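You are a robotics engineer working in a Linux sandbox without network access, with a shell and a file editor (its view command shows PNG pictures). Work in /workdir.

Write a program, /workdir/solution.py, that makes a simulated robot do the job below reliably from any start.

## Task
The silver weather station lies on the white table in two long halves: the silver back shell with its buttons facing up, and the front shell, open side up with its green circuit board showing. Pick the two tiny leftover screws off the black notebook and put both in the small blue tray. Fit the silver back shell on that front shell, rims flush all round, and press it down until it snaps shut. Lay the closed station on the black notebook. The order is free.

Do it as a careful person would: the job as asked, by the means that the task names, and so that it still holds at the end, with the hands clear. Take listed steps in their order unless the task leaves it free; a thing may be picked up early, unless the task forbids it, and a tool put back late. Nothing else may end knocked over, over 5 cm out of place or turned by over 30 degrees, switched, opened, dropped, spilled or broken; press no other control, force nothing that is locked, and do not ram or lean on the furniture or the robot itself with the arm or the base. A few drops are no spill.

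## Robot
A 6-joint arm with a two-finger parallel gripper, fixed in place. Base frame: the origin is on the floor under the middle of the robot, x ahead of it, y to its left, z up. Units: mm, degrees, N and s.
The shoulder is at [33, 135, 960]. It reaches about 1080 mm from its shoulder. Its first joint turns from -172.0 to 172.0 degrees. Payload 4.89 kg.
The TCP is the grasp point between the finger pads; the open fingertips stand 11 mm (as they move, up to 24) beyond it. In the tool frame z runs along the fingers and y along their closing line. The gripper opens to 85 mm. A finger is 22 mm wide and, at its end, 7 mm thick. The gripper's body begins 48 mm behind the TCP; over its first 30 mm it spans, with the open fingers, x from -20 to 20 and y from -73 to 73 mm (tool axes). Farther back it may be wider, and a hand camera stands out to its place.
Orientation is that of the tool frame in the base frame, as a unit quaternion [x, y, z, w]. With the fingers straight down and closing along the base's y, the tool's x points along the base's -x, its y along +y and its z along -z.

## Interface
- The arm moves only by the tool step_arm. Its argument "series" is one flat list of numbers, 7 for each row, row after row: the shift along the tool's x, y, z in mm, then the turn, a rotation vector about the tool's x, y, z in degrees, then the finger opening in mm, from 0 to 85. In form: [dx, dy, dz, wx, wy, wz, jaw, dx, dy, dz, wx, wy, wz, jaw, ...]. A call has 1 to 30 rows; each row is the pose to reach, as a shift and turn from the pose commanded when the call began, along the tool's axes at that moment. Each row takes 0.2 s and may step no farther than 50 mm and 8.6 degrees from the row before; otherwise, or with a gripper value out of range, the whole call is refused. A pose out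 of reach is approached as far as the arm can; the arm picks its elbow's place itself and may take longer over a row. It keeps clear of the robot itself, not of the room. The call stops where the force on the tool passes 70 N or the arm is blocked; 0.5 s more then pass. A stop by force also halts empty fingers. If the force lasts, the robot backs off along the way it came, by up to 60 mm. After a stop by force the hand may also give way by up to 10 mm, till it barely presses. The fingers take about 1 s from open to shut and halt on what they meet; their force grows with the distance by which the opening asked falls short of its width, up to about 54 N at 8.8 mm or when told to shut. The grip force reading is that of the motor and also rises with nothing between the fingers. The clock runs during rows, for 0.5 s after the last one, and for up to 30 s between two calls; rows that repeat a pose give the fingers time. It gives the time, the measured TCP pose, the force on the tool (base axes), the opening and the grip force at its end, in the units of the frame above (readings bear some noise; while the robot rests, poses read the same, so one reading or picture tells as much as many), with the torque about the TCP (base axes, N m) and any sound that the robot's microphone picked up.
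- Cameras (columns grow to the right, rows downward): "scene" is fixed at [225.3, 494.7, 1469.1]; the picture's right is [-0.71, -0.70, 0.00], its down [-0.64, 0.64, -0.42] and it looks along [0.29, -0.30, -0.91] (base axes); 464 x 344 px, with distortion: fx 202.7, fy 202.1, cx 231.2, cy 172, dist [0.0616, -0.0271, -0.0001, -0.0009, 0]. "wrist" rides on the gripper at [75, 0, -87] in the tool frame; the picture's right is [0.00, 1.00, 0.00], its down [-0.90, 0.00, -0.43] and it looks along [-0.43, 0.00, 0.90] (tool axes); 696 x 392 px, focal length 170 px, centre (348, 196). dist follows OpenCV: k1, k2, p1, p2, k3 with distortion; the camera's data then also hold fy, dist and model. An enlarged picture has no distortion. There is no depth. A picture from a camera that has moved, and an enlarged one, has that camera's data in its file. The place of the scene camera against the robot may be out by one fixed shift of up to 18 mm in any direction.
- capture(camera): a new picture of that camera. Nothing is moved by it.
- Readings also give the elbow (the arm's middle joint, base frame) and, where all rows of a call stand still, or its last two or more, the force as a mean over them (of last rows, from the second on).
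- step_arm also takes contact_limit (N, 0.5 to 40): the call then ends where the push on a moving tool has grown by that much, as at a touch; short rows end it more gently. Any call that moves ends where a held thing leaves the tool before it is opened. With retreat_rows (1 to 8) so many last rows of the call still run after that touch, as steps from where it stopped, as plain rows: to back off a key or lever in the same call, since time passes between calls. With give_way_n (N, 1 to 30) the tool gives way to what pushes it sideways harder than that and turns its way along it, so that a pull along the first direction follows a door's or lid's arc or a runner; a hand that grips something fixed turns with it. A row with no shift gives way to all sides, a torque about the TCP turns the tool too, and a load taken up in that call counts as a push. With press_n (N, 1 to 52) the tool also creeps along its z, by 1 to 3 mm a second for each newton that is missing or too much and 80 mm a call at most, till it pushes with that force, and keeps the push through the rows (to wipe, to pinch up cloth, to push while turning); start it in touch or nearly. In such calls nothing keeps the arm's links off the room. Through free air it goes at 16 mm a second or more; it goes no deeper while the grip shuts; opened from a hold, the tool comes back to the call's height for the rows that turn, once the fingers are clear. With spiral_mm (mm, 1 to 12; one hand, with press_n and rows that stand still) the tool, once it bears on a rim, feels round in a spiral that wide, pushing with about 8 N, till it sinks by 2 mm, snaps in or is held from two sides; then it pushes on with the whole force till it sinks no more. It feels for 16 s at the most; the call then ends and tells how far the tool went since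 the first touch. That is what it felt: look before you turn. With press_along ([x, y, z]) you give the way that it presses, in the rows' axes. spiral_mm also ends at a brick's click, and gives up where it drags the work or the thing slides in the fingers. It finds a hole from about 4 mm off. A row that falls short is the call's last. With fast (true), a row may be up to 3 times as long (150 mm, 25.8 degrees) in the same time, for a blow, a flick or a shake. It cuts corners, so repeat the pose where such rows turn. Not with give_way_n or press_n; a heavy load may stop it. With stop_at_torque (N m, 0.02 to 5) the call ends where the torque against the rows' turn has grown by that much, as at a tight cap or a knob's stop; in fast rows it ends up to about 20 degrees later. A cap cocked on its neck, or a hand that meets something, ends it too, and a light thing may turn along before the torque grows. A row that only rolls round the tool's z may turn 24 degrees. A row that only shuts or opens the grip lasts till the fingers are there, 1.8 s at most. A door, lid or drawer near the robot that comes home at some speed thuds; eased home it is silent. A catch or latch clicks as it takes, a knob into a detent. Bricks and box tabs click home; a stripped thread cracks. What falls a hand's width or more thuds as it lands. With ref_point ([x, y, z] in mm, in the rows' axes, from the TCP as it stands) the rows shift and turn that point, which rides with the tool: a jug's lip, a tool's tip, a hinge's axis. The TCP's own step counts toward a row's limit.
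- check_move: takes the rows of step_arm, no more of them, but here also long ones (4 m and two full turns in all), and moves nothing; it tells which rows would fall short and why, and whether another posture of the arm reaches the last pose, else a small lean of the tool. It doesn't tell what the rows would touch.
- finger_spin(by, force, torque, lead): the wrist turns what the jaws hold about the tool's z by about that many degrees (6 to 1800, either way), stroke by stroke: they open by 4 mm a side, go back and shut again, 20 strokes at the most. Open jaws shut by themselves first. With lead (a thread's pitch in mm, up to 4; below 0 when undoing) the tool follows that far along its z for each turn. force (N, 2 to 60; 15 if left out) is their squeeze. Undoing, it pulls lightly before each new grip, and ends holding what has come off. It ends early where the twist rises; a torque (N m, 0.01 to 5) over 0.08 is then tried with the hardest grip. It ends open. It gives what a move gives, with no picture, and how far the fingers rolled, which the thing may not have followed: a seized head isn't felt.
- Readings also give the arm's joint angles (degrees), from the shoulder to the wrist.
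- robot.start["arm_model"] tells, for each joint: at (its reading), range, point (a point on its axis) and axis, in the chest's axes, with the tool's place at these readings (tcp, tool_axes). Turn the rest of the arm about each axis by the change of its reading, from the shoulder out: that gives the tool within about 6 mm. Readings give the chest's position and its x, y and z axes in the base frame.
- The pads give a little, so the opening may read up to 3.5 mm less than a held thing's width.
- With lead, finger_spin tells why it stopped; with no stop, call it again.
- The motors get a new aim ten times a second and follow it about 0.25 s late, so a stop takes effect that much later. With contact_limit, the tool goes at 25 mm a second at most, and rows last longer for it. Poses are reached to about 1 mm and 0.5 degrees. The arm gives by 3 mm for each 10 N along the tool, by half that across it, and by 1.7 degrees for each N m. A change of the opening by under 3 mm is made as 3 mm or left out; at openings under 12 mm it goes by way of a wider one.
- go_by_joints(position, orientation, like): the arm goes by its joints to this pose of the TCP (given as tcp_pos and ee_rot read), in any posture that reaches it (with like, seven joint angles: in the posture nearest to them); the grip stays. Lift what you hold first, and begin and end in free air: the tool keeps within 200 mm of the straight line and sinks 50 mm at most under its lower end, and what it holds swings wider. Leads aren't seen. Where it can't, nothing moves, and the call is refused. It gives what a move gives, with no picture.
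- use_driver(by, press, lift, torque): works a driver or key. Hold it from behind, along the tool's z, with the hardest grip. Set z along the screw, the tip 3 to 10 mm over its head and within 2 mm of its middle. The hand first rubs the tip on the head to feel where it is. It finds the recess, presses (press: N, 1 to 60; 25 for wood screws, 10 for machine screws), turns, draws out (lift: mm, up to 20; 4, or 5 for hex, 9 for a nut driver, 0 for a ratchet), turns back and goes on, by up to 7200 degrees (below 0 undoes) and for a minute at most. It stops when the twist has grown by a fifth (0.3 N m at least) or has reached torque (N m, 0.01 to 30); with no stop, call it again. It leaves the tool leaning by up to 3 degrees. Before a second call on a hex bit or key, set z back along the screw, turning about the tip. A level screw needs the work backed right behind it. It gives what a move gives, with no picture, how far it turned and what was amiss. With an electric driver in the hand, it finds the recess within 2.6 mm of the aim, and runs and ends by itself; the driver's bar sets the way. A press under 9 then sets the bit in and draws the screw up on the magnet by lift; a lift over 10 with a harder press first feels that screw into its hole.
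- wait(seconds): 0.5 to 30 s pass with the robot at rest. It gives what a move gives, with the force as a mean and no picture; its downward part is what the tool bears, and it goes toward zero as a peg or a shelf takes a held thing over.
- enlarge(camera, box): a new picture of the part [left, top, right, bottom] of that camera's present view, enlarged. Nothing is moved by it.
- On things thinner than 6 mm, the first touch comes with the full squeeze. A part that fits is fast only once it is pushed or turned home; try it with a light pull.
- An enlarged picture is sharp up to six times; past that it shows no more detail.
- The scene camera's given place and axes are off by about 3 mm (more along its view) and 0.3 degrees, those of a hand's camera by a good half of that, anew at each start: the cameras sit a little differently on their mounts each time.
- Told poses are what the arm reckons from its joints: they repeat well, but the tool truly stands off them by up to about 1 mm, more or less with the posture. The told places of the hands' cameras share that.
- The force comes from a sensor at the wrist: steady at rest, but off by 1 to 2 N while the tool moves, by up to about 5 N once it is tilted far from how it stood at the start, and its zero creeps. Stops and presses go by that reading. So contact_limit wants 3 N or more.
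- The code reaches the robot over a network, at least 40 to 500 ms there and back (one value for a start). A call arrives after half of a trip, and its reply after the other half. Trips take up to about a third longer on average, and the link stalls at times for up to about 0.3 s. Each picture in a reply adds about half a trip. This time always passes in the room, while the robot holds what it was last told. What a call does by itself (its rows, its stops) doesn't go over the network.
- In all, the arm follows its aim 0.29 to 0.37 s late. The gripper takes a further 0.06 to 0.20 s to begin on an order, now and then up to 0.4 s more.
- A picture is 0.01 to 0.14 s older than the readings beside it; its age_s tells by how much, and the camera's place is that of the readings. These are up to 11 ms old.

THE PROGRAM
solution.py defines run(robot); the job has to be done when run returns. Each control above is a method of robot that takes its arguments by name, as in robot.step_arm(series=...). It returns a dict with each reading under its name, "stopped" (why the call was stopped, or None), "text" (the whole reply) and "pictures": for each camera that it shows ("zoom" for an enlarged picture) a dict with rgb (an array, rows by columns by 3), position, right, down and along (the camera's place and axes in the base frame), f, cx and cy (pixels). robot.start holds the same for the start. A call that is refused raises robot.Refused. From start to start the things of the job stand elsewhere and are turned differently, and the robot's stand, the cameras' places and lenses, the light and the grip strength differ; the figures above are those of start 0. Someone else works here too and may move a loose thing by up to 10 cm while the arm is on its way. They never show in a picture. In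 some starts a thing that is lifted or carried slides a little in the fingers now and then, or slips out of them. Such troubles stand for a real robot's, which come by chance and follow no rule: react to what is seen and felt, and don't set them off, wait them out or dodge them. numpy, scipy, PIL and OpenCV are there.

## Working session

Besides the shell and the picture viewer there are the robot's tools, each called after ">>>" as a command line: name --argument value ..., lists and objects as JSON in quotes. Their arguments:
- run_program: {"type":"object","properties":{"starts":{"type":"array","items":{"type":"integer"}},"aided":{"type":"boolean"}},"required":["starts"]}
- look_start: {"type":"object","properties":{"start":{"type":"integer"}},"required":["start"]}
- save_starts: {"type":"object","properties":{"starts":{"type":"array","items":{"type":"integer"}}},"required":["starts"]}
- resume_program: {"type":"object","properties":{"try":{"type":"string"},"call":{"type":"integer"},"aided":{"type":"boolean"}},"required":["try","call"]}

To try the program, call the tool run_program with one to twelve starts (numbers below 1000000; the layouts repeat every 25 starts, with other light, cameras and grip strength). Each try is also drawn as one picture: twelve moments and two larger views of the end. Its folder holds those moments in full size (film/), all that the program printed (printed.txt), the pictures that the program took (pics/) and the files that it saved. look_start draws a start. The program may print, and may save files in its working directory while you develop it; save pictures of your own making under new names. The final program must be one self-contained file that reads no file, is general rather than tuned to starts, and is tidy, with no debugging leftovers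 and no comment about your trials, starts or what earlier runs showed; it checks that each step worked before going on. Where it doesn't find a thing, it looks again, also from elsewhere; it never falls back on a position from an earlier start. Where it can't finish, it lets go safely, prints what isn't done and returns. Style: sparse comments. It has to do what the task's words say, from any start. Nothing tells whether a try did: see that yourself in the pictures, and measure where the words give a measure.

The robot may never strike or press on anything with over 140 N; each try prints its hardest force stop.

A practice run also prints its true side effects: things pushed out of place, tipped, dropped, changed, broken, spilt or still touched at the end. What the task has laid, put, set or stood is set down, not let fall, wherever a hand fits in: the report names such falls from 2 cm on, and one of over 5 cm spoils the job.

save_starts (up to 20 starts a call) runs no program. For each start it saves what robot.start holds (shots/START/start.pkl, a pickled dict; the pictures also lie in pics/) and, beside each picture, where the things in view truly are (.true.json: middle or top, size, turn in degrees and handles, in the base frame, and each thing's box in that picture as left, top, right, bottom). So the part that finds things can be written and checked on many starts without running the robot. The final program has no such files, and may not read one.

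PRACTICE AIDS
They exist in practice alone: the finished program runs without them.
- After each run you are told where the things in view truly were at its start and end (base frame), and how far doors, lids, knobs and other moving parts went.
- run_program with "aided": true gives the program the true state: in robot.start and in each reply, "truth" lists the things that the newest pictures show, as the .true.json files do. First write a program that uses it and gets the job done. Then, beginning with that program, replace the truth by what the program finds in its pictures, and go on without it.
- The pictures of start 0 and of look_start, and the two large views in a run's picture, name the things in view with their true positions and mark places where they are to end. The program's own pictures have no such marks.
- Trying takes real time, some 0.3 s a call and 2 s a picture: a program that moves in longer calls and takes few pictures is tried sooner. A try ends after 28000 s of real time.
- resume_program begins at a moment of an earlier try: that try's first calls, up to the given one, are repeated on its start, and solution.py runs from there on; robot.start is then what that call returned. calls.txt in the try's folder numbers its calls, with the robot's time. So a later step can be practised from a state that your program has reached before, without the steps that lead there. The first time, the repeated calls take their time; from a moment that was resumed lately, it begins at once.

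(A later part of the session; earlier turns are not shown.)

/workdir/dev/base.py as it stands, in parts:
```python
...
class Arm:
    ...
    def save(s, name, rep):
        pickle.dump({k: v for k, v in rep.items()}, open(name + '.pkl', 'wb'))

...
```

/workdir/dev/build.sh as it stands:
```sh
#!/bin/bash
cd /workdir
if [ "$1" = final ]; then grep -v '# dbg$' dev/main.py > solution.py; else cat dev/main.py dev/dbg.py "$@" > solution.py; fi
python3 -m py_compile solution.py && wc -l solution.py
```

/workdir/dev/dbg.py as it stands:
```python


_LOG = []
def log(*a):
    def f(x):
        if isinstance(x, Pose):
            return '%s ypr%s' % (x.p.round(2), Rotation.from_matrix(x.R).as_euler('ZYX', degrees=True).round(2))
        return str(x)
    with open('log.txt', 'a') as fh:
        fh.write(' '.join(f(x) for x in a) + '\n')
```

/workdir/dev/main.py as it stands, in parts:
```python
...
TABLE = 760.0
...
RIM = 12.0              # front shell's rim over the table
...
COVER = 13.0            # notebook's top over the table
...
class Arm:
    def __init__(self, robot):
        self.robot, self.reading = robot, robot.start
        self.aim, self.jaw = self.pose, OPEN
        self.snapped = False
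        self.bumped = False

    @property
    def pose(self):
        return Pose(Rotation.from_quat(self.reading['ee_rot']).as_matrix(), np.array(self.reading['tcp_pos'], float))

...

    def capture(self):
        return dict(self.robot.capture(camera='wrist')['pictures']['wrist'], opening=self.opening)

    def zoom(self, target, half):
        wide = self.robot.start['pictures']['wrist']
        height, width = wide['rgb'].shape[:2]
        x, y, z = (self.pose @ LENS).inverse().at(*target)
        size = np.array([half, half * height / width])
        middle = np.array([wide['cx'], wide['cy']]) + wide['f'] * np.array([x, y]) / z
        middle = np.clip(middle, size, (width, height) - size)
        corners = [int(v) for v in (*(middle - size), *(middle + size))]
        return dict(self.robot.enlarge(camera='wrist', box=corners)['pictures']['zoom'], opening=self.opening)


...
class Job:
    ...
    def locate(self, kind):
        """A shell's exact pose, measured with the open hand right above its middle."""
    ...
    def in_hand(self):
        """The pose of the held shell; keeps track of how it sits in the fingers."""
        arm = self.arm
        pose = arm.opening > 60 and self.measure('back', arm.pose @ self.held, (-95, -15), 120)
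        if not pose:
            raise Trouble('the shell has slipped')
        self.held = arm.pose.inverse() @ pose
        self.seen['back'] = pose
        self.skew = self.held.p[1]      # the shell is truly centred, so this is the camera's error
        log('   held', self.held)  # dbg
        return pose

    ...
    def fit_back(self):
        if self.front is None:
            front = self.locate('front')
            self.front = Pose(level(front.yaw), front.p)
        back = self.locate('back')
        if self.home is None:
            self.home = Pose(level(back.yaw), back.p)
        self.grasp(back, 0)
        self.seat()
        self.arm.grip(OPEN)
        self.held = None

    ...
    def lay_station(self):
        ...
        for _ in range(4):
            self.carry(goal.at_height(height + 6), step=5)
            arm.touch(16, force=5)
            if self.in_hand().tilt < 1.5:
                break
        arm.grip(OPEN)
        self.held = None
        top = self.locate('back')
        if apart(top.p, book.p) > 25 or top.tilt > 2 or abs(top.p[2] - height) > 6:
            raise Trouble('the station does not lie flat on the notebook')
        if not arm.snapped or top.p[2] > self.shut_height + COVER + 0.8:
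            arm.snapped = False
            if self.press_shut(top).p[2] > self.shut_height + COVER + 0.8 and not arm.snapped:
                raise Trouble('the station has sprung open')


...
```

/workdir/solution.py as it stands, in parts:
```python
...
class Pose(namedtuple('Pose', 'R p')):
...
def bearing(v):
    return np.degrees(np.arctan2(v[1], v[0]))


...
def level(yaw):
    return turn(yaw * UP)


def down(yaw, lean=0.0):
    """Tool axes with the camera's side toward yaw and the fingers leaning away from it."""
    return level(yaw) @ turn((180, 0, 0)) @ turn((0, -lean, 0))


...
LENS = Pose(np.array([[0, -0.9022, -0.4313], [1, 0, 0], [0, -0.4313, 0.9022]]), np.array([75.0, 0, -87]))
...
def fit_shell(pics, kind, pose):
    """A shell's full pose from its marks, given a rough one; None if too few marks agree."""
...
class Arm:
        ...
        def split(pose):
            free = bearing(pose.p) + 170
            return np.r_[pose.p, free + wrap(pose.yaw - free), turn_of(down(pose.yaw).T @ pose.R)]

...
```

View /workdir/pics/a.png

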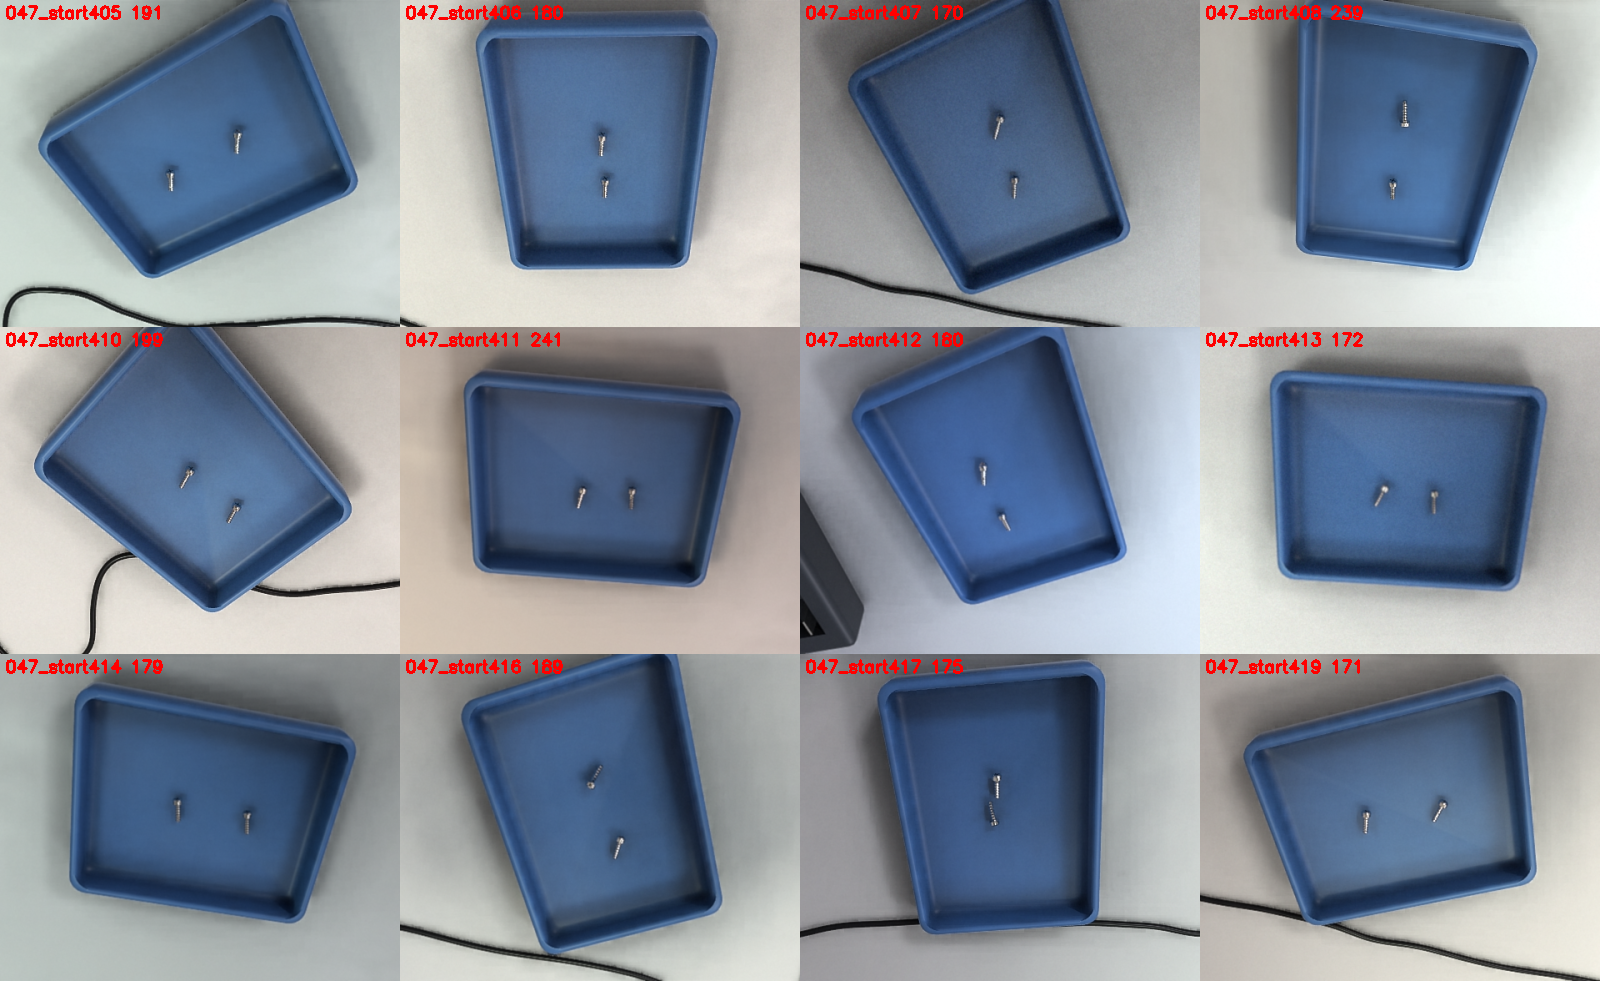

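```bash
cd /workdir && cat runs/047_start411/pics/366_zoom.json; echo; cat dev/hts.py; cat > dev/last.py <<'E'
import sys, glob, json, os, re
sys.path.insert(0,'/workdir')
import numpy as np
from PIL import Image
import solution as S
def load(p):
    j=json.load(open(p[:-4]+'.json'))
    pic={k:np.array(v,float) if isinstance(v,list) else v for k,v in j.items()}
    pic['rgb']=np.array(Image.open(p).convert('RGB')); pic['opening']=85.0
    return pic
for d in sorted(glob.glob('runs/'+sys.argv[1]+'*')):
    zs=sorted(glob.glob(d+'/pics/*_zoom.png'),key=lambda p:int(os.path.basename(p).split('_')[0]))[-3:]
    pics=[load(p) for p in zs]
    pos=pics[0]['position']; R=np.array([pics[0][k] for k in('right','down','along')]).T
    yaw=S.bearing(pics[1]['right'])
    best=None
    for dy in (90,-90):
        hand=S.Pose(S.down(yaw+dy+180),np.zeros(3))
        tcp=pos-hand.R@S.LENS.p
        g=S.Pose(S.level(yaw+dy),tcp-60*S.UP+S.level(yaw+dy)@(8,0,0))
        best=best or S.fit_shell(pics,'back',g)
    if best: print(d,best.p.round(1),'tilt %.2f'%best.tilt,S.Rotation.from_matrix(best.R).as_euler('ZYX',degrees=True).round(2))
    else: print(d,None)
E
python3 dev/last.py 047; python3 dev/last.py 046
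```

```text
{"position": [701.1, 408.8, 944.3], "right": [0.6941, 0.7199, -0.0055], "down": [0.6523, -0.6257, 0.4279], "along": [0.3047, -0.3006, -0.9038], "f": 590.4, "cx": 351.5, "cy": 541.2, "age_s": 0.031}
import sys,re,glob
for d in sorted(sum((glob.glob(f'runs/{a}*') for a in sys.argv[1:]),[])):
    try: L=open(d+'/log.txt').read().split('\n')
    except: continue
    if not any('STEP lay' in l for l in L): continue
    def z(l): return float(l.split('[')[1].split(']')[0].split()[2])
    i=next(i for i,l in enumerate(L) if 'STEP lay' in l)
    before=[z(l) for l in L[:i] if re.search(r'fit back [789]',l)]
    after=[z(l) for l in L[i:] if re.search(r'fit back [789]',l)]
    heard=set(re.findall(r'\b(snap|click|thud|crack|pop)\b',' '.join(L)))
    if after: print(d[5:], 'seated %.2f shut %.2f'%tuple(before[-2:]), 'then', [round(a-before[-1],2) for a in after], heard)
runs/047_start405 [752.5 360.7 805.9] tilt 0.03 [-4.412e+01  2.000e-02  3.000e-02]
runs/047_start406 [750.5 354.8 805.8] tilt 0.06 [-4.39e+01  4.00e-02 -5.00e-02]
runs/047_start407 [712.5 316.8 805.5] tilt 0.04 [-4.506e+01 -4.000e-02  2.000e-02]
runs/047_start408 [686.4 284.1 805.1] tilt 0.06 [-4.396e+01 -6.000e-02  2.000e-02]
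runs/047_start410 [717.1 317.2 802.5] tilt 0.15 [-4.427e+01  1.000e-02 -1.500e-01]
runs/047_start411 [759.  350.9 797.2] tilt 0.04 [-4.422e+01 -1.000e-02 -4.000e-02]
runs/047_start412 [681.9 352.3 802.2] tilt 0.24 [-4.487e+01  2.400e-01 -3.000e-02]
runs/047_start413 [680.6 282.3 802.7] tilt 0.16 [-4.492e+01 -4.000e-02  1.500e-01]
runs/047_start414 [718.6 318.4 803.2] tilt 0.13 [-4.5e+01 -1.3e-01  1.0e-02]
runs/047_start416 [715.5 249.3 804.3] tilt 0.32 [-45.24   0.23   0.23]
runs/047_start417 [753.2 283.1 801.3] tilt 0.09 [-45.09   0.07   0.06]
runs/047_start419 [681.9 352.3 802. ] tilt 0.08 [-4.407e+01 -8.000e-02  1.000e-02]
runs/046_start400 [750.6 284.9 804.7] tilt 0.24 [-44.86   0.18   0.15]
runs/046_start401 [677.3 285.1 807.1] tilt 0.22 [-45.41  -0.16   0.15]
runs/046_start402 [714.9 318.5 802.1] tilt 0.29 [-44.79   0.14   0.25]
runs/046_start403 [724.4 312.4 802.2] tilt 0.06 [-4.444e+01 -2.000e-02 -5.000e-02]
runs/046_start404 [789.3 316.1 805.5] tilt 0.18 [-4.413e+01 -1.800e-01  1.000e-02]
runs/046_start409 [750.4 350.  803.3] tilt 0.22 [-44.19   0.07  -0.21]
runs/046_start415 [718.4 317.9 805.3] tilt 0.20 [-43.89   0.19   0.08]
runs/046_start418 [790.7 317.5 800.5] tilt 0.10 [-44.21  -0.08  -0.06]
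runs/046_start420 [714.8 319.8 805. ] tilt 0.08 [-44.97  -0.05   0.06]
runs/046_start421 [715.7 316.1 803.7] tilt 0.08 [-4.53e+01  3.00e-02 -7.00e-02]
runs/046_start422 [763.6 351.5 804.6] tilt 0.08 [-42.75  -0.06   0.05]
runs/046_start424 [787.  319.8 804.7] tilt 0.05 [-4.487e+01  2.000e-02  4.000e-02]
```

```bash
cd /workdir && cp dev/main.py dev/main_v4.py && python3 - <<'E'
p='dev/main.py'
s=open(p).read()
def rep(a,b):
    global s
    assert s.count(a)==1,(a,s.count(a))
    s=s.replace(a,b)
rep("""        self.bumped = False

    @property
    def pose""","""        self.bumped = False
        self.lens_shift = 0.0       # how far along its view the camera sits from its given place

    @property
    def pose""")
rep("""    def capture(self):
        return dict(self.robot.capture(camera='wrist')['pictures']['wrist'], opening=self.opening)
""","""    def corrected(self, pic):
        return dict(pic, position=pic['position'] + self.lens_shift * pic['along'], opening=self.opening)

    def capture(self):
        return self.corrected(self.robot.capture(camera='wrist')['pictures']['wrist'])
""")
rep("""        return dict(self.robot.enlarge(camera='wrist', box=corners)['pictures']['zoom'], opening=self.opening)
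""","""        return self.corrected(self.robot.enlarge(camera='wrist', box=corners)['pictures']['zoom'])
""")
rep("""        if self.front is None:
            front = self.locate('front')
""","""        if self.front is None:
            self.arm.lens_shift += (self.locate('front').p[2] - TABLE - RIM) / LENS.R[2, 2]
            log('   lens shift %.2f' % self.arm.lens_shift)  # dbg
            front = self.locate('front')
""")
rep("abs(top.p[2] - height) > 6:","abs(top.p[2] - self.shut_height - COVER) > 4:")
open(p,'w').write(s)
E
dev/build.sh; grep -n -i "limit\|force" runs/047_start408/calls.txt | head; cat dev/sum.sh
```

```text
986 solution.py
#!/bin/bash
cd /workdir
for d in runs/$1*; do echo "== $d $(grep -c STEP $d/log.txt) steps, seatings $(grep -c "contact_limit': 5" $d/log.txt), $(grep -h snap $d/log.txt | grep -o "press_n': [0-9]*"), islands $(grep islands $d/log.txt | tail -1 | cut -c11-)"; grep -hE 'MISS|left the tool|70 N|blocked|SHORT|thud|stray' $d/log.txt | cut -c1-130; cat $d/printed.txt | cut -c1-160 | tail -8; done
```

>>> run_program --starts '[411,401,408]' --aided true

```text
start 411: the program ran to its end; ended at 239 s after 196 calls; force stops 0; side effects: none; picture: runs/048_start411/film.png
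truly, at the start (base frame, mm): screw tray middle [542.0, 757.0, 768.0], turned -40.0 degrees; silver weather station middle [566.0, 566.0, 767.0], turned -45.0 degrees; notebook middle [750.0, 354.0, 766.0], turned 45.0 degrees
truly, at the end (base frame, mm): screw tray middle [542.0, 757.0, 768.0], turned -40.0 degrees; silver weather station middle [755.0, 350.0, 780.0], turned -44.0 degrees; notebook middle [756.0, 352.0, 766.0], turned 46.0 degrees; silver station back shell middle [755.0, 350.0, 794.0], turned -44.0 degrees; silver station unit button middle [791.0, 323.0, 802.0], slid to -0.0 (shut 0.0, open 1.0); silver station hour button middle [783.0, 314.0, 802.0], slid to -0.0 (shut 0.0, open 1.0); silver station channel button middle [800.0, 331.0, 802.0], slid to -0.0 (shut 0.0, open 1.0); silver station alarm button middle [775.0, 306.0, 802.0], slid to -0.0 (shut 0.0, open 1.0); silver station battery cover middle [704.0, 400.0, 804.0], turned -44.0 degrees; stand cord middle [865.0, 571.0, 765.0]; charger second slot spring middle [965.0, 545.0, 783.0], slid to -0.0 (shut 0.0, open 2.0); charger start button middle [1031.0, 487.0, 788.0], slid to -0.0 (shut 0.0, open 1.0); charger first slot spring middle [983.0, 565.0, 783.0], slid to -0.0 (shut 0.0, open 2.0); battery charger middle [1015.0, 520.0, 773.0], turned -41.0 degrees; sponge middle [1131.0, 573.0, 776.0]
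truly, parts that move: silver station alarm button slides from 0 (shut) to 1 (open) mm: -0 at the start, -0 to -0 on the way, -0 at the end; silver station talk button slides from 0 (shut) to 1 (open) mm: -0 at the start, -0 to -0 on the way, -0 at the end; tester button slides from 0 (shut) to 1 (open) mm: -0 at the start, -0 to -0 on the way, -0 at the end; silver station unit button slides from 0 (shut) to 1 (open) mm: -0 at the start, -0 to -0 on the way, -0 at the end; silver station hour button slides from 0 (shut) to 1 (open) mm: -0 at the start, -0 to -0 on the way, -0 at the end; silver station channel button slides from 0 (shut) to 1 (open) mm: -0 at the start, -0 to -0 on the way, -0 at the end; battery tester slot spring slides from 0 (shut) to 2 (open) mm: -0 at the start, -0 to -0 on the way, -0 at the end; charger first slot spring slides from 0 (shut) to 2 (open) mm: -0 at the start, -0 to -0 on the way, -0 at the end
clear_screws: the screw slipped

start 401: the program ran to its end; ended at 317 s after 264 calls; force stops 0; side effects: none; picture: runs/048_start401/film.png
truly, at the start (base frame, mm): screw tray middle [540.0, 643.0, 768.0], turned 38.0 degrees; silver weather station middle [495.0, 495.0, 767.0], turned -45.0 degrees; notebook middle [679.0, 283.0, 766.0], turned 45.0 degrees
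truly, at the end (base frame, mm): screw tray middle [540.0, 643.0, 768.0], turned 38.0 degrees; case screw middle [551.0, 654.0, 765.0], turned -58.0 degrees; silver weather station middle [501.0, 501.0, 767.0], turned -44.0 degrees; notebook middle [679.0, 283.0, 766.0], turned 45.0 degrees; silver station back shell middle [501.0, 501.0, 782.0], turned -44.0 degrees; silver station hour button middle [530.0, 466.0, 789.0], slid to -0.0 (shut 0.0, open 1.0); silver station unit button middle [538.0, 474.0, 789.0], slid to -0.0 (shut 0.0, open 1.0); silver station alarm button middle [522.0, 457.0, 789.0], slid to -0.0 (shut 0.0, open 1.0); silver station channel button middle [546.0, 483.0, 789.0], slid to -0.0 (shut 0.0, open 1.0); silver station battery cover middle [450.0, 550.0, 791.0], turned -44.0 degrees; stand cord middle [794.0, 501.0, 765.0]; grey station battery cover middle [802.0, 719.0, 762.0], turned -109.0 degrees; cross-head screwdriver middle [378.0, 866.0, 769.0], turned -25.0 degrees; weather station stand middle [532.0, 921.0, 789.0], turned -89.0 degrees; grey station front shell middle [684.0, 909.0, 784.0], turned -83.0 degrees
truly, parts that move: silver station alarm button slides from 0 (shut) to 1 (open) mm: -0 at the start, -0 to -0 on the way, -0 at the end; silver station hour button slides from 0 (shut) to 1 (open) mm: -0 at the start, -0 to -0 on the way, -0 at the end; silver station unit button slides from 0 (shut) to 1 (open) mm: -0 at the start, -0 to -0 on the way, -0 at the end; silver station talk button slides from 0 (shut) to 1 (open) mm: -0 at the start, -0 to -0 on the way, -0 at the end; tester button slides from 0 (shut) to 1 (open) mm: -0 at the start, -0 to -0 on the way, -0 at the end; battery tester slot spring slides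 from 0 (shut) to 2 (open) mm: -0 at the start, -0 to -0 on the way, -0 at the end; silver station channel button slides from 0 (shut) to 1 (open) mm: -0 at the start, -0 to -0 on the way, -0 at the end; sensor send button slides from 0 (shut) to 1 (open) mm: -0 at the start, -0 to -0 on the way, -0 at the end
lay_station: the shell has slipped
lay_station: the shell has slipped
lay_station: the shell has slipped
lay_station: the shell has slipped
Not done: laying the station on the notebook

start 408: the program ran to its end; ended at 260 s after 207 calls; force stops 0; side effects: none; picture: runs/048_start408/film.png
truly, at the start (base frame, mm): screw tray middle [813.0, 581.0, 768.0], turned 27.0 degrees; silver weather station middle [495.0, 495.0, 767.0], turned -45.0 degrees; notebook middle [679.0, 283.0, 766.0], turned 45.0 degrees; silver station back shell middle [283.0, 707.0, 770.0], turned -45.0 degrees; silver station battery cover middle [232.0, 758.0, 779.0], turned -45.0 degrees; cross-head screwdriver middle [378.0, 866.0, 769.0], turned -25.0 degrees
truly, at the end (base frame, mm): case screw middle [812.0, 581.0, 766.0], turned 134.0 degrees; screw tray middle [813.0, 581.0, 768.0], turned 27.0 degrees; silver weather station middle [684.0, 284.0, 780.0], turned -45.0 degrees; notebook middle [683.0, 281.0, 766.0], turned 45.0 degrees; silver station back shell middle [684.0, 284.0, 794.0], turned -45.0 degrees; silver station hour button middle [711.0, 248.0, 802.0], slid to -0.0 (shut 0.0, open 1.0); silver station unit button middle [720.0, 256.0, 802.0], slid to -0.0 (shut 0.0, open 1.0); silver station alarm button middle [703.0, 240.0, 802.0], slid to -0.0 (shut 0.0, open 1.0); silver station channel button middle [728.0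, 265.0, 802.0], slid to -0.0 (shut 0.0, open 1.0); silver station battery cover middle [634.0, 335.0, 804.0], turned -45.0 degrees; stand cord middle [794.0, 501.0, 765.0]; charger second slot spring middle [895.0, 474.0, 783.0], slid to -0.0 (shut 0.0, open 2.0); charger start button middle [960.0, 416.0, 788.0], slid to -0.0 (shut 0.0, open 1.0); charger first slot spring middle [912.0, 494.0, 783.0], slid to -0.0 (shut 0.0, open 2.0); battery charger middle [944.0, 449.0, 773.0], turned -41.0 degrees; sponge middle [1061.0, 502.0, 776.0]
truly, parts that move: silver station alarm button slides from 0 (shut) to 1 (open) mm: -0 at the start, -0 to -0 on the way, -0 at the end; silver station hour button slides from 0 (shut) to 1 (open) mm: -0 at the start, -0 to -0 on the way, -0 at the end; silver station unit button slides from 0 (shut) to 1 (open) mm: -0 at the start, -0 to -0 on the way, -0 at the end; silver station channel button slides from 0 (shut) to 1 (open) mm: -0 at the start, -0 to -0 on the way, -0 at the end; silver station talk button slides from 0 (shut) to 1 (open) mm: -0 at the start, -0 to -0 on the way, -0 at the end; tester button slides from 0 (shut) to 1 (open) mm: -0 at the start, -0 to -0 on the way, -0 at the end; charger start button slides from 0 (shut) to 1 (open) mm: -0 at the start, -0 to -0 on the way, -0 at the end; grey station talk button slides from 0 (shut) to 1 (open) mm: -0 at the start, -0 to -0 on the way, -0 at the end
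```

```bash
cd /workdir && grep -H "lens shift" runs/048*/log.txt; awk '/STEP lay/{f=1} f' runs/048_start401/log.txt | cut -c1-190 | head -70; grep -n "fit \|held" runs/048_start401/log.txt | head -40 | cut -c1-140
```

```text
runs/048_start401/log.txt:   lens shift 2.90
runs/048_start408/log.txt:   lens shift 1.09
runs/048_start411/log.txt:   lens shift -7.85
STEP lay_station
find notebook
     > 196.4 [644.2, 270.7, 954.7] [-0.4, 1.6, 0.5] 85.2 0.0 {}   
   spot notebook [0.95, 0.64, 0.58, 0.53] [679.78 284.23 773.  ] ypr[135.   0.   0.]
     > 200.1 [706.7, 312.3, 882.7] [-0.1, 0.4, 0.5] 85.2 0.0 {}   
   spot notebook [0.93, 0.65, 0.58, 0.54] [679.78 285.65 773.  ] ypr[135.   0.   0.]
   blob 8.8 x 3.7 area 19
   blob 8.8 x 3.3 area 19
   blob 8.7 x 3.6 area 20
   blob 8.7 x 3.8 area 18
   blob 8.6 x 4.0 area 22
   blob 8.6 x 4.5 area 24
   blob 8.3 x 4.3 area 20
   blob 7.1 x 4.9 area 21
   blob 8.8 x 3.4 area 18
   blob 9.0 x 5.7 area 27
   blob 8.7 x 3.5 area 17
   blob 8.5 x 3.5 area 22
   blob 8.5 x 3.7 area 23
   blob 8.4 x 4.3 area 25
   blob 8.3 x 4.1 area 20
   blob 7.0 x 4.5 area 20
   blob 6.7 x 5.3 area 22
   blob 6.4 x 4.6 area 20
   blob 8.9 x 5.9 area 26
   blob 8.8 x 5.2 area 24
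   blob 7.8 x 6.3 area 24
   blob 7.1 x 6.6 area 23
   blob 6.5 x 4.3 area 17
   blob 7.6 x 5.6 area 23
   blob 6.6 x 5.3 area 23
   blob 7.1 x 4.9 area 21
   blob 6.1 x 4.8 area 22
   blob 5.9 x 4.8 area 20
     > 205.7 [492.6, 500.3, 855.1] [0.4, 0.0, 0.4] 85.2 0.1 {}   
     > 207.3 [492.5, 500.3, 850.9] [0.0, -0.2, 0.0] 85.2 0.0 {}   
   fit back 9 9 0.18 [497.7  494.39 791.47] ypr[-44.93  -0.18   0.21]
     > 209.2 [492.0, 500.8, 813.5] [0.0, 0.9, 0.4] 85.2 0.0 {}   
     > 211.6 [492.1, 500.7, 780.3] [0.0, 0.4, 0.3] 85.2 0.1 {'contact_limit': 6}   
     > 213.9 [492.0, 500.7, 780.6] [-0.9, -0.2, 2.0] 72.3 43.7 {}   
     > 215.8 [491.9, 500.2, 806.5] [0.0, 0.1, -2.3] 72.3 42.9 {}   
   fit back 3 3 0.00 [499.04 495.34 817.27] ypr[-44.82   0.08   0.32]
     > 220.1 [492.3, 500.6, 780.8] [-0.2, 0.4, -1.8] 72.3 43.5 {'contact_limit': 4} stopped in row 16: the force on the tool changed by as much as was asked; the commanded pose now lies on t
     > 221.8 [492.3, 500.6, 780.8] [-0.2, 0.3, 0.4] 85.2 0.0 {}   
     > 223.5 [492.1, 500.3, 854.9] [0.1, 0.3, -0.4] 85.2 0.0 {}   
STEP lay_station
find notebook
     > 227.1 [646.2, 271.5, 954.7] [-0.6, 1.3, 0.5] 85.2 0.1 {}   
   spot notebook [0.95, 0.64, 0.58, 0.53] [679.08 284.94 773.  ] ypr[135.   0.   0.]
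     > 230.8 [707.2, 313.4, 883.0] [0.3, 0.3, 0.3] 85.2 0.0 {}   
   spot notebook [0.94, 0.66, 0.58, 0.54] [679.78 285.65 773.  ] ypr[135.   0.   0.]
   blob 8.8 x 3.5 area 19
   blob 8.8 x 3.3 area 19
   blob 8.8 x 3.5 area 20
   blob 8.7 x 3.8 area 22
   blob 8.7 x 4.5 area 24
   blob 8.5 x 4.0 area 18
   blob 8.3 x 4.2 area 20
   blob 6.4 x 4.6 area 20
   blob 6.0 x 5.9 area 22
   blob 8.8 x 3.2 area 18
   blob 8.7 x 3.5 area 22
   blob 8.7 x 3.9 area 24
   blob 8.6 x 5.0 area 27
   blob 8.7 x 5.5 area 26
   blob 8.5 x 3.7 area 17
   blob 8.3 x 4.1 area 20
   blob 6.4 x 4.4 area 19
   blob 6.4 x 5.5 area 21
   blob 5.6 x 4.7 area 19
16:   fit front 12 14 0.47 [496.44 495.02 774.62] ypr[-44.94  -0.24   0.15]
19:   fit front 12 14 0.39 [497.36 493.91 772.31] ypr[-44.97  -0.2    0.16]
23:   fit back 9 9 0.14 [285.86 706.27 780.1 ] ypr[-44.9   -0.3   -0.91]
28:   fit back 6 6 0.22 [286.03 707.49 808.8 ] ypr[-44.82  -0.21  -0.79]
29:   held [-7.95  1.84  0.29] ypr[ 1.7990e+02  3.0000e-02 -1.7975e+02]
31:   fit front 8 8 0.46 [497.32 493.84 771.79] ypr[-44.94  -0.21  -0.09]
34:   fit back 6 6 0.24 [496.67 493.5  801.08] ypr[-44.86  -0.14  -0.26]
35:   held [-8.04  1.39  0.53] ypr[ 179.94    0.   -179.94]
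36:   misfit [[-0.22, -0.84, 28.52], [-0.22, -0.56, 29.04]]
38:   fit back 6 6 0.39 [497.88 493.74 797.51] ypr[-44.81   0.21   0.15]
39:   held [-8.17  1.42  0.45] ypr[ 1.7989e+02  4.0000e-02 -1.7987e+02]
40:   misfit [[0.48, 0.09, 25.61], [0.48, 0.56, 24.79]]
43:   fit back 6 6 0.29 [497.29 494.19 792.64] ypr[-44.84  -0.13   0.16]
44:   held [-8.    1.59  0.17] ypr[-1.7993e+02  3.0000e-02 -1.7988e+02]
45:   misfit [[-0.26, 0.05, 20.08], [-0.26, 0.41, 20.59]]
48:   fit back 9 9 0.19 [497.46 494.13 792.5 ] ypr[-44.91  -0.21   0.19]
49:   misfit [[-0.1, 0.25, 19.79], [-0.1, 0.37, 20.59]]
57:   fit back 9 9 0.21 [498.03 494.62 791.45] ypr[-44.91  -0.18   0.19]
58:   misfit [[-0.05, 0.99, 18.8], [-0.05, 1.11, 19.49]]
266:   fit back 9 9 0.18 [497.7  494.39 791.47] ypr[-44.93  -0.18   0.21]
271:   fit back 3 3 0.00 [499.04 495.34 817.27] ypr[-44.82   0.08   0.32]
312:   fit back 9 9 0.17 [500.22 495.68 791.27] ypr[-44.84  -0.17   0.21]
317:   fit back 3 3 0.00 [501.05 496.3  817.27] ypr[-4.471e+01 -2.000e-02  4.100e-01]
355:   fit back 9 9 0.19 [501.84 496.54 791.25] ypr[-44.68  -0.17   0.2 ]
360:   fit back 3 3 0.00 [502.08 498.24 817.93] ypr[-4.417e+01 -4.000e-02  4.400e-01]
403:   fit back 9 9 0.18 [502.61 498.41 791.23] ypr[-44.21  -0.19   0.2 ]
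408:   fit back 3 3 0.00 [503.5  499.07 817.15] ypr[-43.6   -0.63   0.44]
```

```bash
cd /workdir && for d in runs/044* runs/045* runs/048*; do echo "$d: $(awk '/STEP lay/{f=1} f' $d/log.txt | grep 'fit back' | awk '{printf "%s/%s ", $3,$4}') held $(awk '/STEP lay/{f=1} f' $d/log.txt | grep -m1 held | cut -c9-32)"; done; grep -n -B1 -A3 "215.8" runs/048_start401/calls.txt; ls runs/048_start401/pics/*.png | tail -60 | xargs -n1 basename | tr '\n' ' '
```

```text
runs/044_start300: 9/9 6/6 6/6 6/6 9/9  held [ -7.94   0.83 -10.7 ] y
runs/044_start301: 9/9 5/5 5/5 5/5 9/9  held [ -8.11   1.65 -11.04] y
runs/044_start302: 9/9 6/6 6/6 6/6 9/9  held [ -9.42   0.37 -10.91] y
runs/044_start303: 9/9 6/6 6/6 6/6 9/9  held [ -7.49   0.4  -10.88] y
runs/044_start304: 9/9 5/6 5/6 5/6 9/9  held [ -8.07   0.05 -10.52] y
runs/044_start305: 9/9 5/5 5/5 5/5 9/9  held [ -8.22   2.02 -10.83] y
runs/044_start306: 9/9 5/6 5/6 5/6 9/9  held [ -7.88  -0.54 -10.86] y
runs/044_start307: 9/9 6/6 6/6 6/6 9/9  held [ -7.18   0.54 -10.18] y
runs/044_start308: 9/9 6/6 6/6 6/6 9/9  held [ -6.98   0.87 -11.04] y
runs/044_start309: 9/9 5/5 5/5 5/5 9/9  held [ -8.87  -0.54 -11.55] y
runs/044_start310: 9/9 5/6 5/6 5/6 9/9  held [ -7.93   1.12 -10.53] y
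runs/044_start311: 9/9 6/6 6/6 6/6 9/9  held [ -7.39   0.71 -10.49] y
runs/045_start312: 9/9 6/6 6/6 6/6 9/9  held [ -7.28   0.27 -10.88] y
runs/045_start313: 9/9 5/6 5/6 5/6 9/9  held [ -8.18  -0.31 -10.25] y
runs/045_start314: 9/9 5/6 5/6 5/6 9/9  held [ -8.18  -0.19 -10.38] y
runs/045_start315: 9/9 5/5 5/5 5/5 9/9  held [ -8.14   2.18 -10.75] y
runs/045_start316: 9/9 6/6 6/6 6/6 9/9  held [ -8.65   0.14 -10.36] y
runs/045_start317: 9/9 6/6 6/6 6/6 9/9  held [ -7.75   0.43 -11.14] y
runs/045_start318: 9/9 6/6 6/6 6/6 9/9  held [ -8.5    0.53 -11.52] y
runs/045_start319: 9/9 5/5 5/5 5/5 9/9  held [ -8.02   2.   -10.38] y
runs/045_start320: 9/9 6/6 6/6 6/6 9/9  held [ -8.4    0.74 -10.86] y
runs/045_start321: 9/9 6/6 6/6 6/6 9/9  held [ -8.61   0.32 -10.95] y
runs/045_start322: 9/9 5/6 5/6 5/6 9/9  held [ -8.02  -0.13 -10.87] y
runs/045_start323: 9/9 5/6 5/6 5/6 9/9  held [ -8.93   1.9  -10.05] y
runs/048_start401: 9/9 3/3 9/9 3/3 9/9 3/3 9/9 3/3  held 
runs/048_start408: 9/9 6/6 6/6 6/6 9/9  held [ -7.6    0.28 -10.15] y
runs/048_start411: 9/9 6/6 6/6 6/6 9/9  held [ -8.13   1.15 -10.97] y
179-179 213.9 s step_arm
180:180 215.8 s step_arm
181-181 215.9 s enlarge
182-182 216.0 s enlarge
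183-183 220.1 s step_arm
175_wrist.png 179_wrist.png 180_zoom.png 181_zoom.png 182_zoom.png 183_zoom.png 184_zoom.png 185_zoom.png 188_wrist.png 192_wrist.png 193_zoom.png 194_zoom.png 195_zoom.png 196_zoom.png 197_zoom.png 198_zoom.png 201_zoom.png 202_zoom.png 203_zoom.png 209_zoom.png 210_zoom.png 217_wrist.png 220_wrist.png 221_zoom.png 222_zoom.png 223_zoom.png 224_zoom.png 225_zoom.png 226_zoom.png 230_zoom.png 231_zoom.png 232_zoom.png 237_zoom.png 238_zoom.png 245_wrist.png 248_wrist.png 249_zoom.png 250_zoom.png 251_zoom.png 252_zoom.png 253_zoom.png 254_zoom.png 258_zoom.png 259_zoom.png 260_zoom.png 265_zoom.png 266_zoom.png 273_wrist.png 276_wrist.png 277_zoom.png 278_zoom.png 279_zoom.png 280_zoom.png 281_zoom.png 282_zoom.png 286_zoom.png 287_zoom.png 288_zoom.png 293_zoom.png 294_zoom.png 
```

```bash
cd /workdir && python3 - <<'E'
from PIL import Image
import glob
a=[Image.open(f'runs/048_start401/pics/{n}_zoom.png') for n in (209,210)]
import os
z=sorted(glob.glob('runs/046_start401/pics/*_zoom.png'),key=lambda p:int(os.path.basename(p).split('_')[0]))
print(z[-12:])
a+=[Image.open(p) for p in z[-9:-7]]
w,h=a[0].size
m=Image.new('RGB',(2*w,2*h))
for i,im in enumerate(a): m.paste(im,((i%2)*w,(i//2)*h))
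m.save('pics/a.png'); print(m.size)
E
cat runs/048_start401/pics/209_zoom.json runs/048_start401/pics/210_zoom.json
```

```text
['runs/046_start401/pics/199_zoom.png', 'runs/046_start401/pics/200_zoom.png', 'runs/046_start401/pics/201_zoom.png', 'runs/046_start401/pics/207_zoom.png', 'runs/046_start401/pics/208_zoom.png', 'runs/046_start401/pics/211_zoom.png', 'runs/046_start401/pics/212_zoom.png', 'runs/046_start401/pics/216_zoom.png', 'runs/046_start401/pics/217_zoom.png', 'runs/046_start401/pics/220_zoom.png', 'runs/046_start401/pics/221_zoom.png', 'runs/046_start401/pics/222_zoom.png']
(1392, 784)
{"position": [439.7, 553.2, 893.1], "right": [0.7105, 0.7037, 0.0052], "down": [0.6328, -0.642, 0.4329], "along": [0.3079, -0.3042, -0.9014], "f": 493.6, "cx": 356.7, "cy": 531.0, "age_s": 0.039}{"position": [439.7, 553.2, 893.1], "right": [0.7104, 0.7037, 0.0052], "down": [0.6328, -0.642, 0.4329], "along": [0.308, -0.3042, -0.9014], "f": 493.6, "cx": 350.9, "cy": 52.5, "age_s": 0.039}
```

View /workdir/pics/a.png

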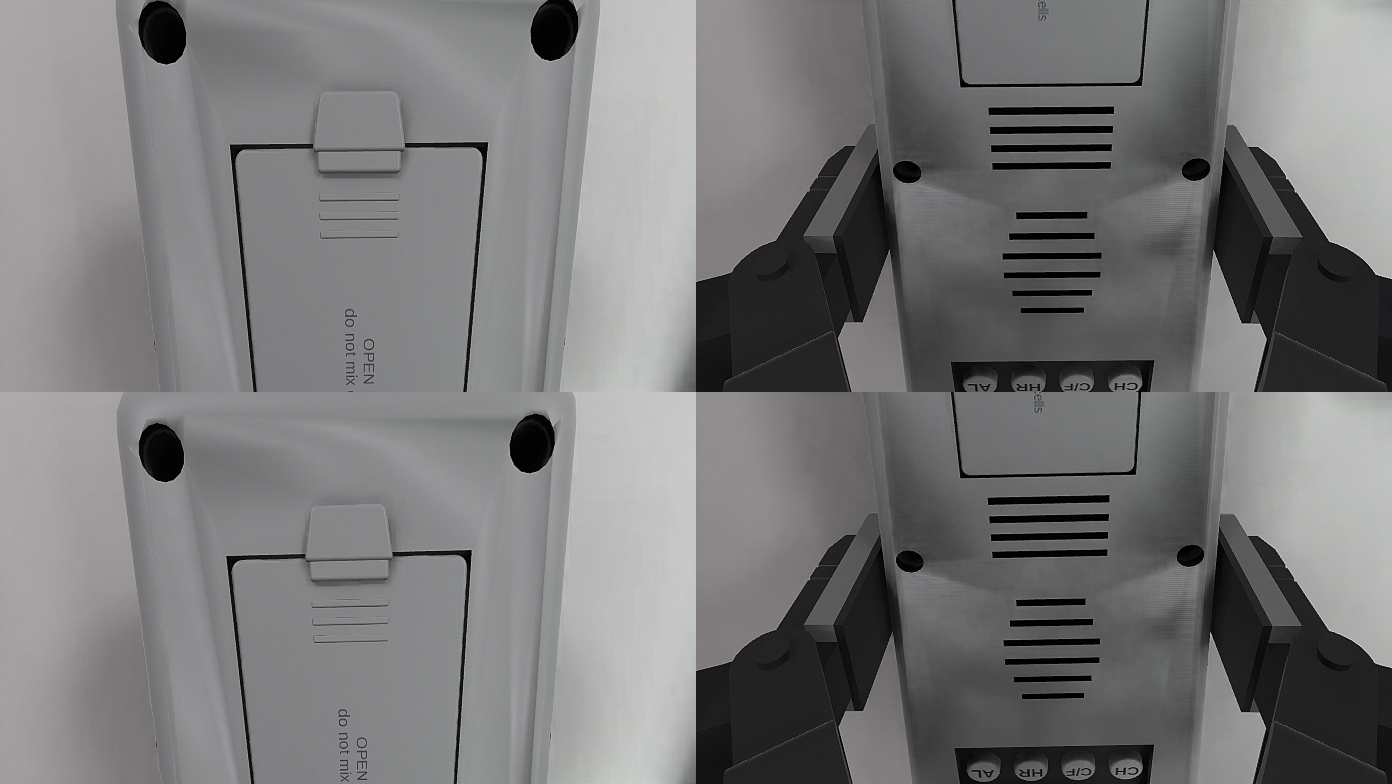

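```bash
cd /workdir && python3 - <<'E'
import glob,json,numpy as np
fs=[]
for d in glob.glob('runs/04[4-8]*'):
    p=sorted(glob.glob(d+'/pics/*_wrist.json'))[0]
    j=json.load(open(p)); fs.append((j['f'],j['cx'],j['cy']))
fs=np.array(fs); print(len(fs),fs.min(0),fs.max(0),fs.std(0))
for f in (fs[:,0].min(),170,fs[:,0].max()):
    for h in (76,81,87):
        a=np.degrees(np.arctan(fs[:,2].min()/f))-25.55
        print(round(f),h,'margin mm %.1f'%(h*np.tan(np.radians(a))-28.5))
E
cat dev/z4.py | head -40
```

```text
51 [170.2 348.  196. ] [170.2 348.  196. ] [8.52651283e-14 0.00000000e+00 0.00000000e+00]
170 76 margin mm 4.5
170 81 margin mm 6.7
170 87 margin mm 9.3
170 76 margin mm 4.6
170 81 margin mm 6.7
170 87 margin mm 9.4
170 76 margin mm 4.5
170 81 margin mm 6.7
170 87 margin mm 9.3

def run(robot):
    """Slips: the fingers let go of the back shell, a screw and the station at some moment of each carry."""
    rng = np.random.default_rng(int(robot.start['tcp_pos'][0] * 10))
    plan = {'close_station': [int(rng.integers(1, 5))], 'clear_screws': [int(rng.integers(2, 4))], 'lay_station': [int(rng.integers(1, 3))]}
    state = {'step': None, 'n': 0}

    class Slippery:
        start, Refused = robot.start, robot.Refused
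        def __getattr__(self, k): return getattr(robot, k)
        def step_arm(self, series, **options):
            arm = job.arm
            rows = np.reshape(series, (-1, 7))
            todo = plan[state['step']]
            if todo and arm.holding and not options and np.abs(rows[:, :3]).max() > 4 and rows[0, 6] == arm.jaw:
                state['n'] += 1
                if state['n'] > todo[0]:
                    todo.pop(); state['n'] = 0
                    k = int(rng.integers(0, len(rows))) + 1
                    rows = rows[:k].tolist()
                    wide = min(85, arm.opening + 12)
                    rows += [rows[-1][:6] + [wide]] * 2
                    rows += [[rows[-1][0], rows[-1][1], rows[-1][2], *rows[-1][3:6], wide]]
                    reply = robot.step_arm(series=[v for r in rows[:30] for v in r])
                    log('SLIP', state['step'], reply['tcp_pos'], reply.get('heard'))
                    reply = robot.step_arm(series=[0, 0, 0, 0, 0, 0, arm.jaw] * 3)
                    reply['stopped'] = 'a held thing left the tool'
                    return reply
            return robot.step_arm(series=series, **options)

    job = Job(Slippery())
    def go(step, n):
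        state.update(step=step.__name__, n=0)
        done = attempt(job, step, n); print(step.__name__, done); return done
    closed = go(job.close_station, 5)
    cleared = go(job.clear_screws, 4)
    laid = closed and go(job.lay_station, 4)
    cleared = cleared or go(job.clear_screws, 2)
    job.let_go()
```

```bash
cd /workdir && cp dev/main_v4.py dev/main.py && python3 - <<'E'
p='dev/main.py'
s=open(p).read()
def rep(a,b):
    global s
    assert s.count(a)==1,(a,s.count(a))
    s=s.replace(a,b)
rep("abs(top.p[2] - height) > 6:","abs(top.p[2] - self.shut_height - COVER) > 4:")
rep("arm.pose @ self.held, (-95, -15), 120)","arm.pose @ self.held, (-108, -15), 120)")
open(p,'w').write(s)
E
cat > dev/z7.py <<'E'

_plain_run = run
def run(robot):
    """The wrist camera's told place is shifted further."""
    tray = [t for t in robot.start['truth'] if 'tray' in str(t.get('name'))]
    key = int(round(sum(tray[0]['middle'][:2]))) if tray else 0
    extra = {0: (0, 0, -5), 1: (0, 4, 0), 2: (0, -4, 0), 3: (4, 0, 0)}[min(range(4), key=lambda i: abs(key - (1183, 1394, 1235, 1283)[i]))]
    print('extra', extra, key)

    def skewed(reply):
        for pic in reply['pictures'].values():
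            pic['position'] = pic['position'] + np.array([pic['right'], pic['down'], pic['along']]).T @ extra
        return reply

    class Off:
        start, Refused = robot.start, robot.Refused
        def __getattr__(self, k): return getattr(robot, k)
        def capture(self, **k): return skewed(robot.capture(**k))
        def enlarge(self, **k): return skewed(robot.enlarge(**k))
    _plain_run(Off())
E
dev/build.sh dev/z7.py; python3 - <<'E'
import glob,json
p=glob.glob('/workdir/shots/*/pics/*scene*.true.json')[0]
print(open(p).read()[:500])
E
```

```text
1000 solution.py
{"time_s": 0.0, "things": [{"name": "screw tray", "centre": [569.0, 701.0, 768.0], "size": [90.0, 70.0, 16.0], "yaw": -22.0, "tilt": 0, "foot_top_z": [760.0, 776.0], "box": [182, 184, 213, 215]}, {"name": "silver weather station", "centre": [530.0, 530.0, 767.0], "size": [235.0, 85.0, 14.0], "yaw": -45.0, "tilt": 0, "foot_top_z": [760.0, 774.0], "box": [225, 174, 287, 240]}, {"name": "notebook", "centre": [714.0, 318.0, 766.0], "size": [155.0, 210.0, 13.0], "yaw": 45.0, "tilt": 0, "foot_top_z": 
```

```bash
cd /workdir && sed -i "s/\['middle'\]/['centre']/; s/(1183, 1394, 1235, 1283)/(1183, 1394, 1240, 1279)/" dev/z7.py && dev/build.sh dev/z7.py
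```

```text
1000 solution.py
```

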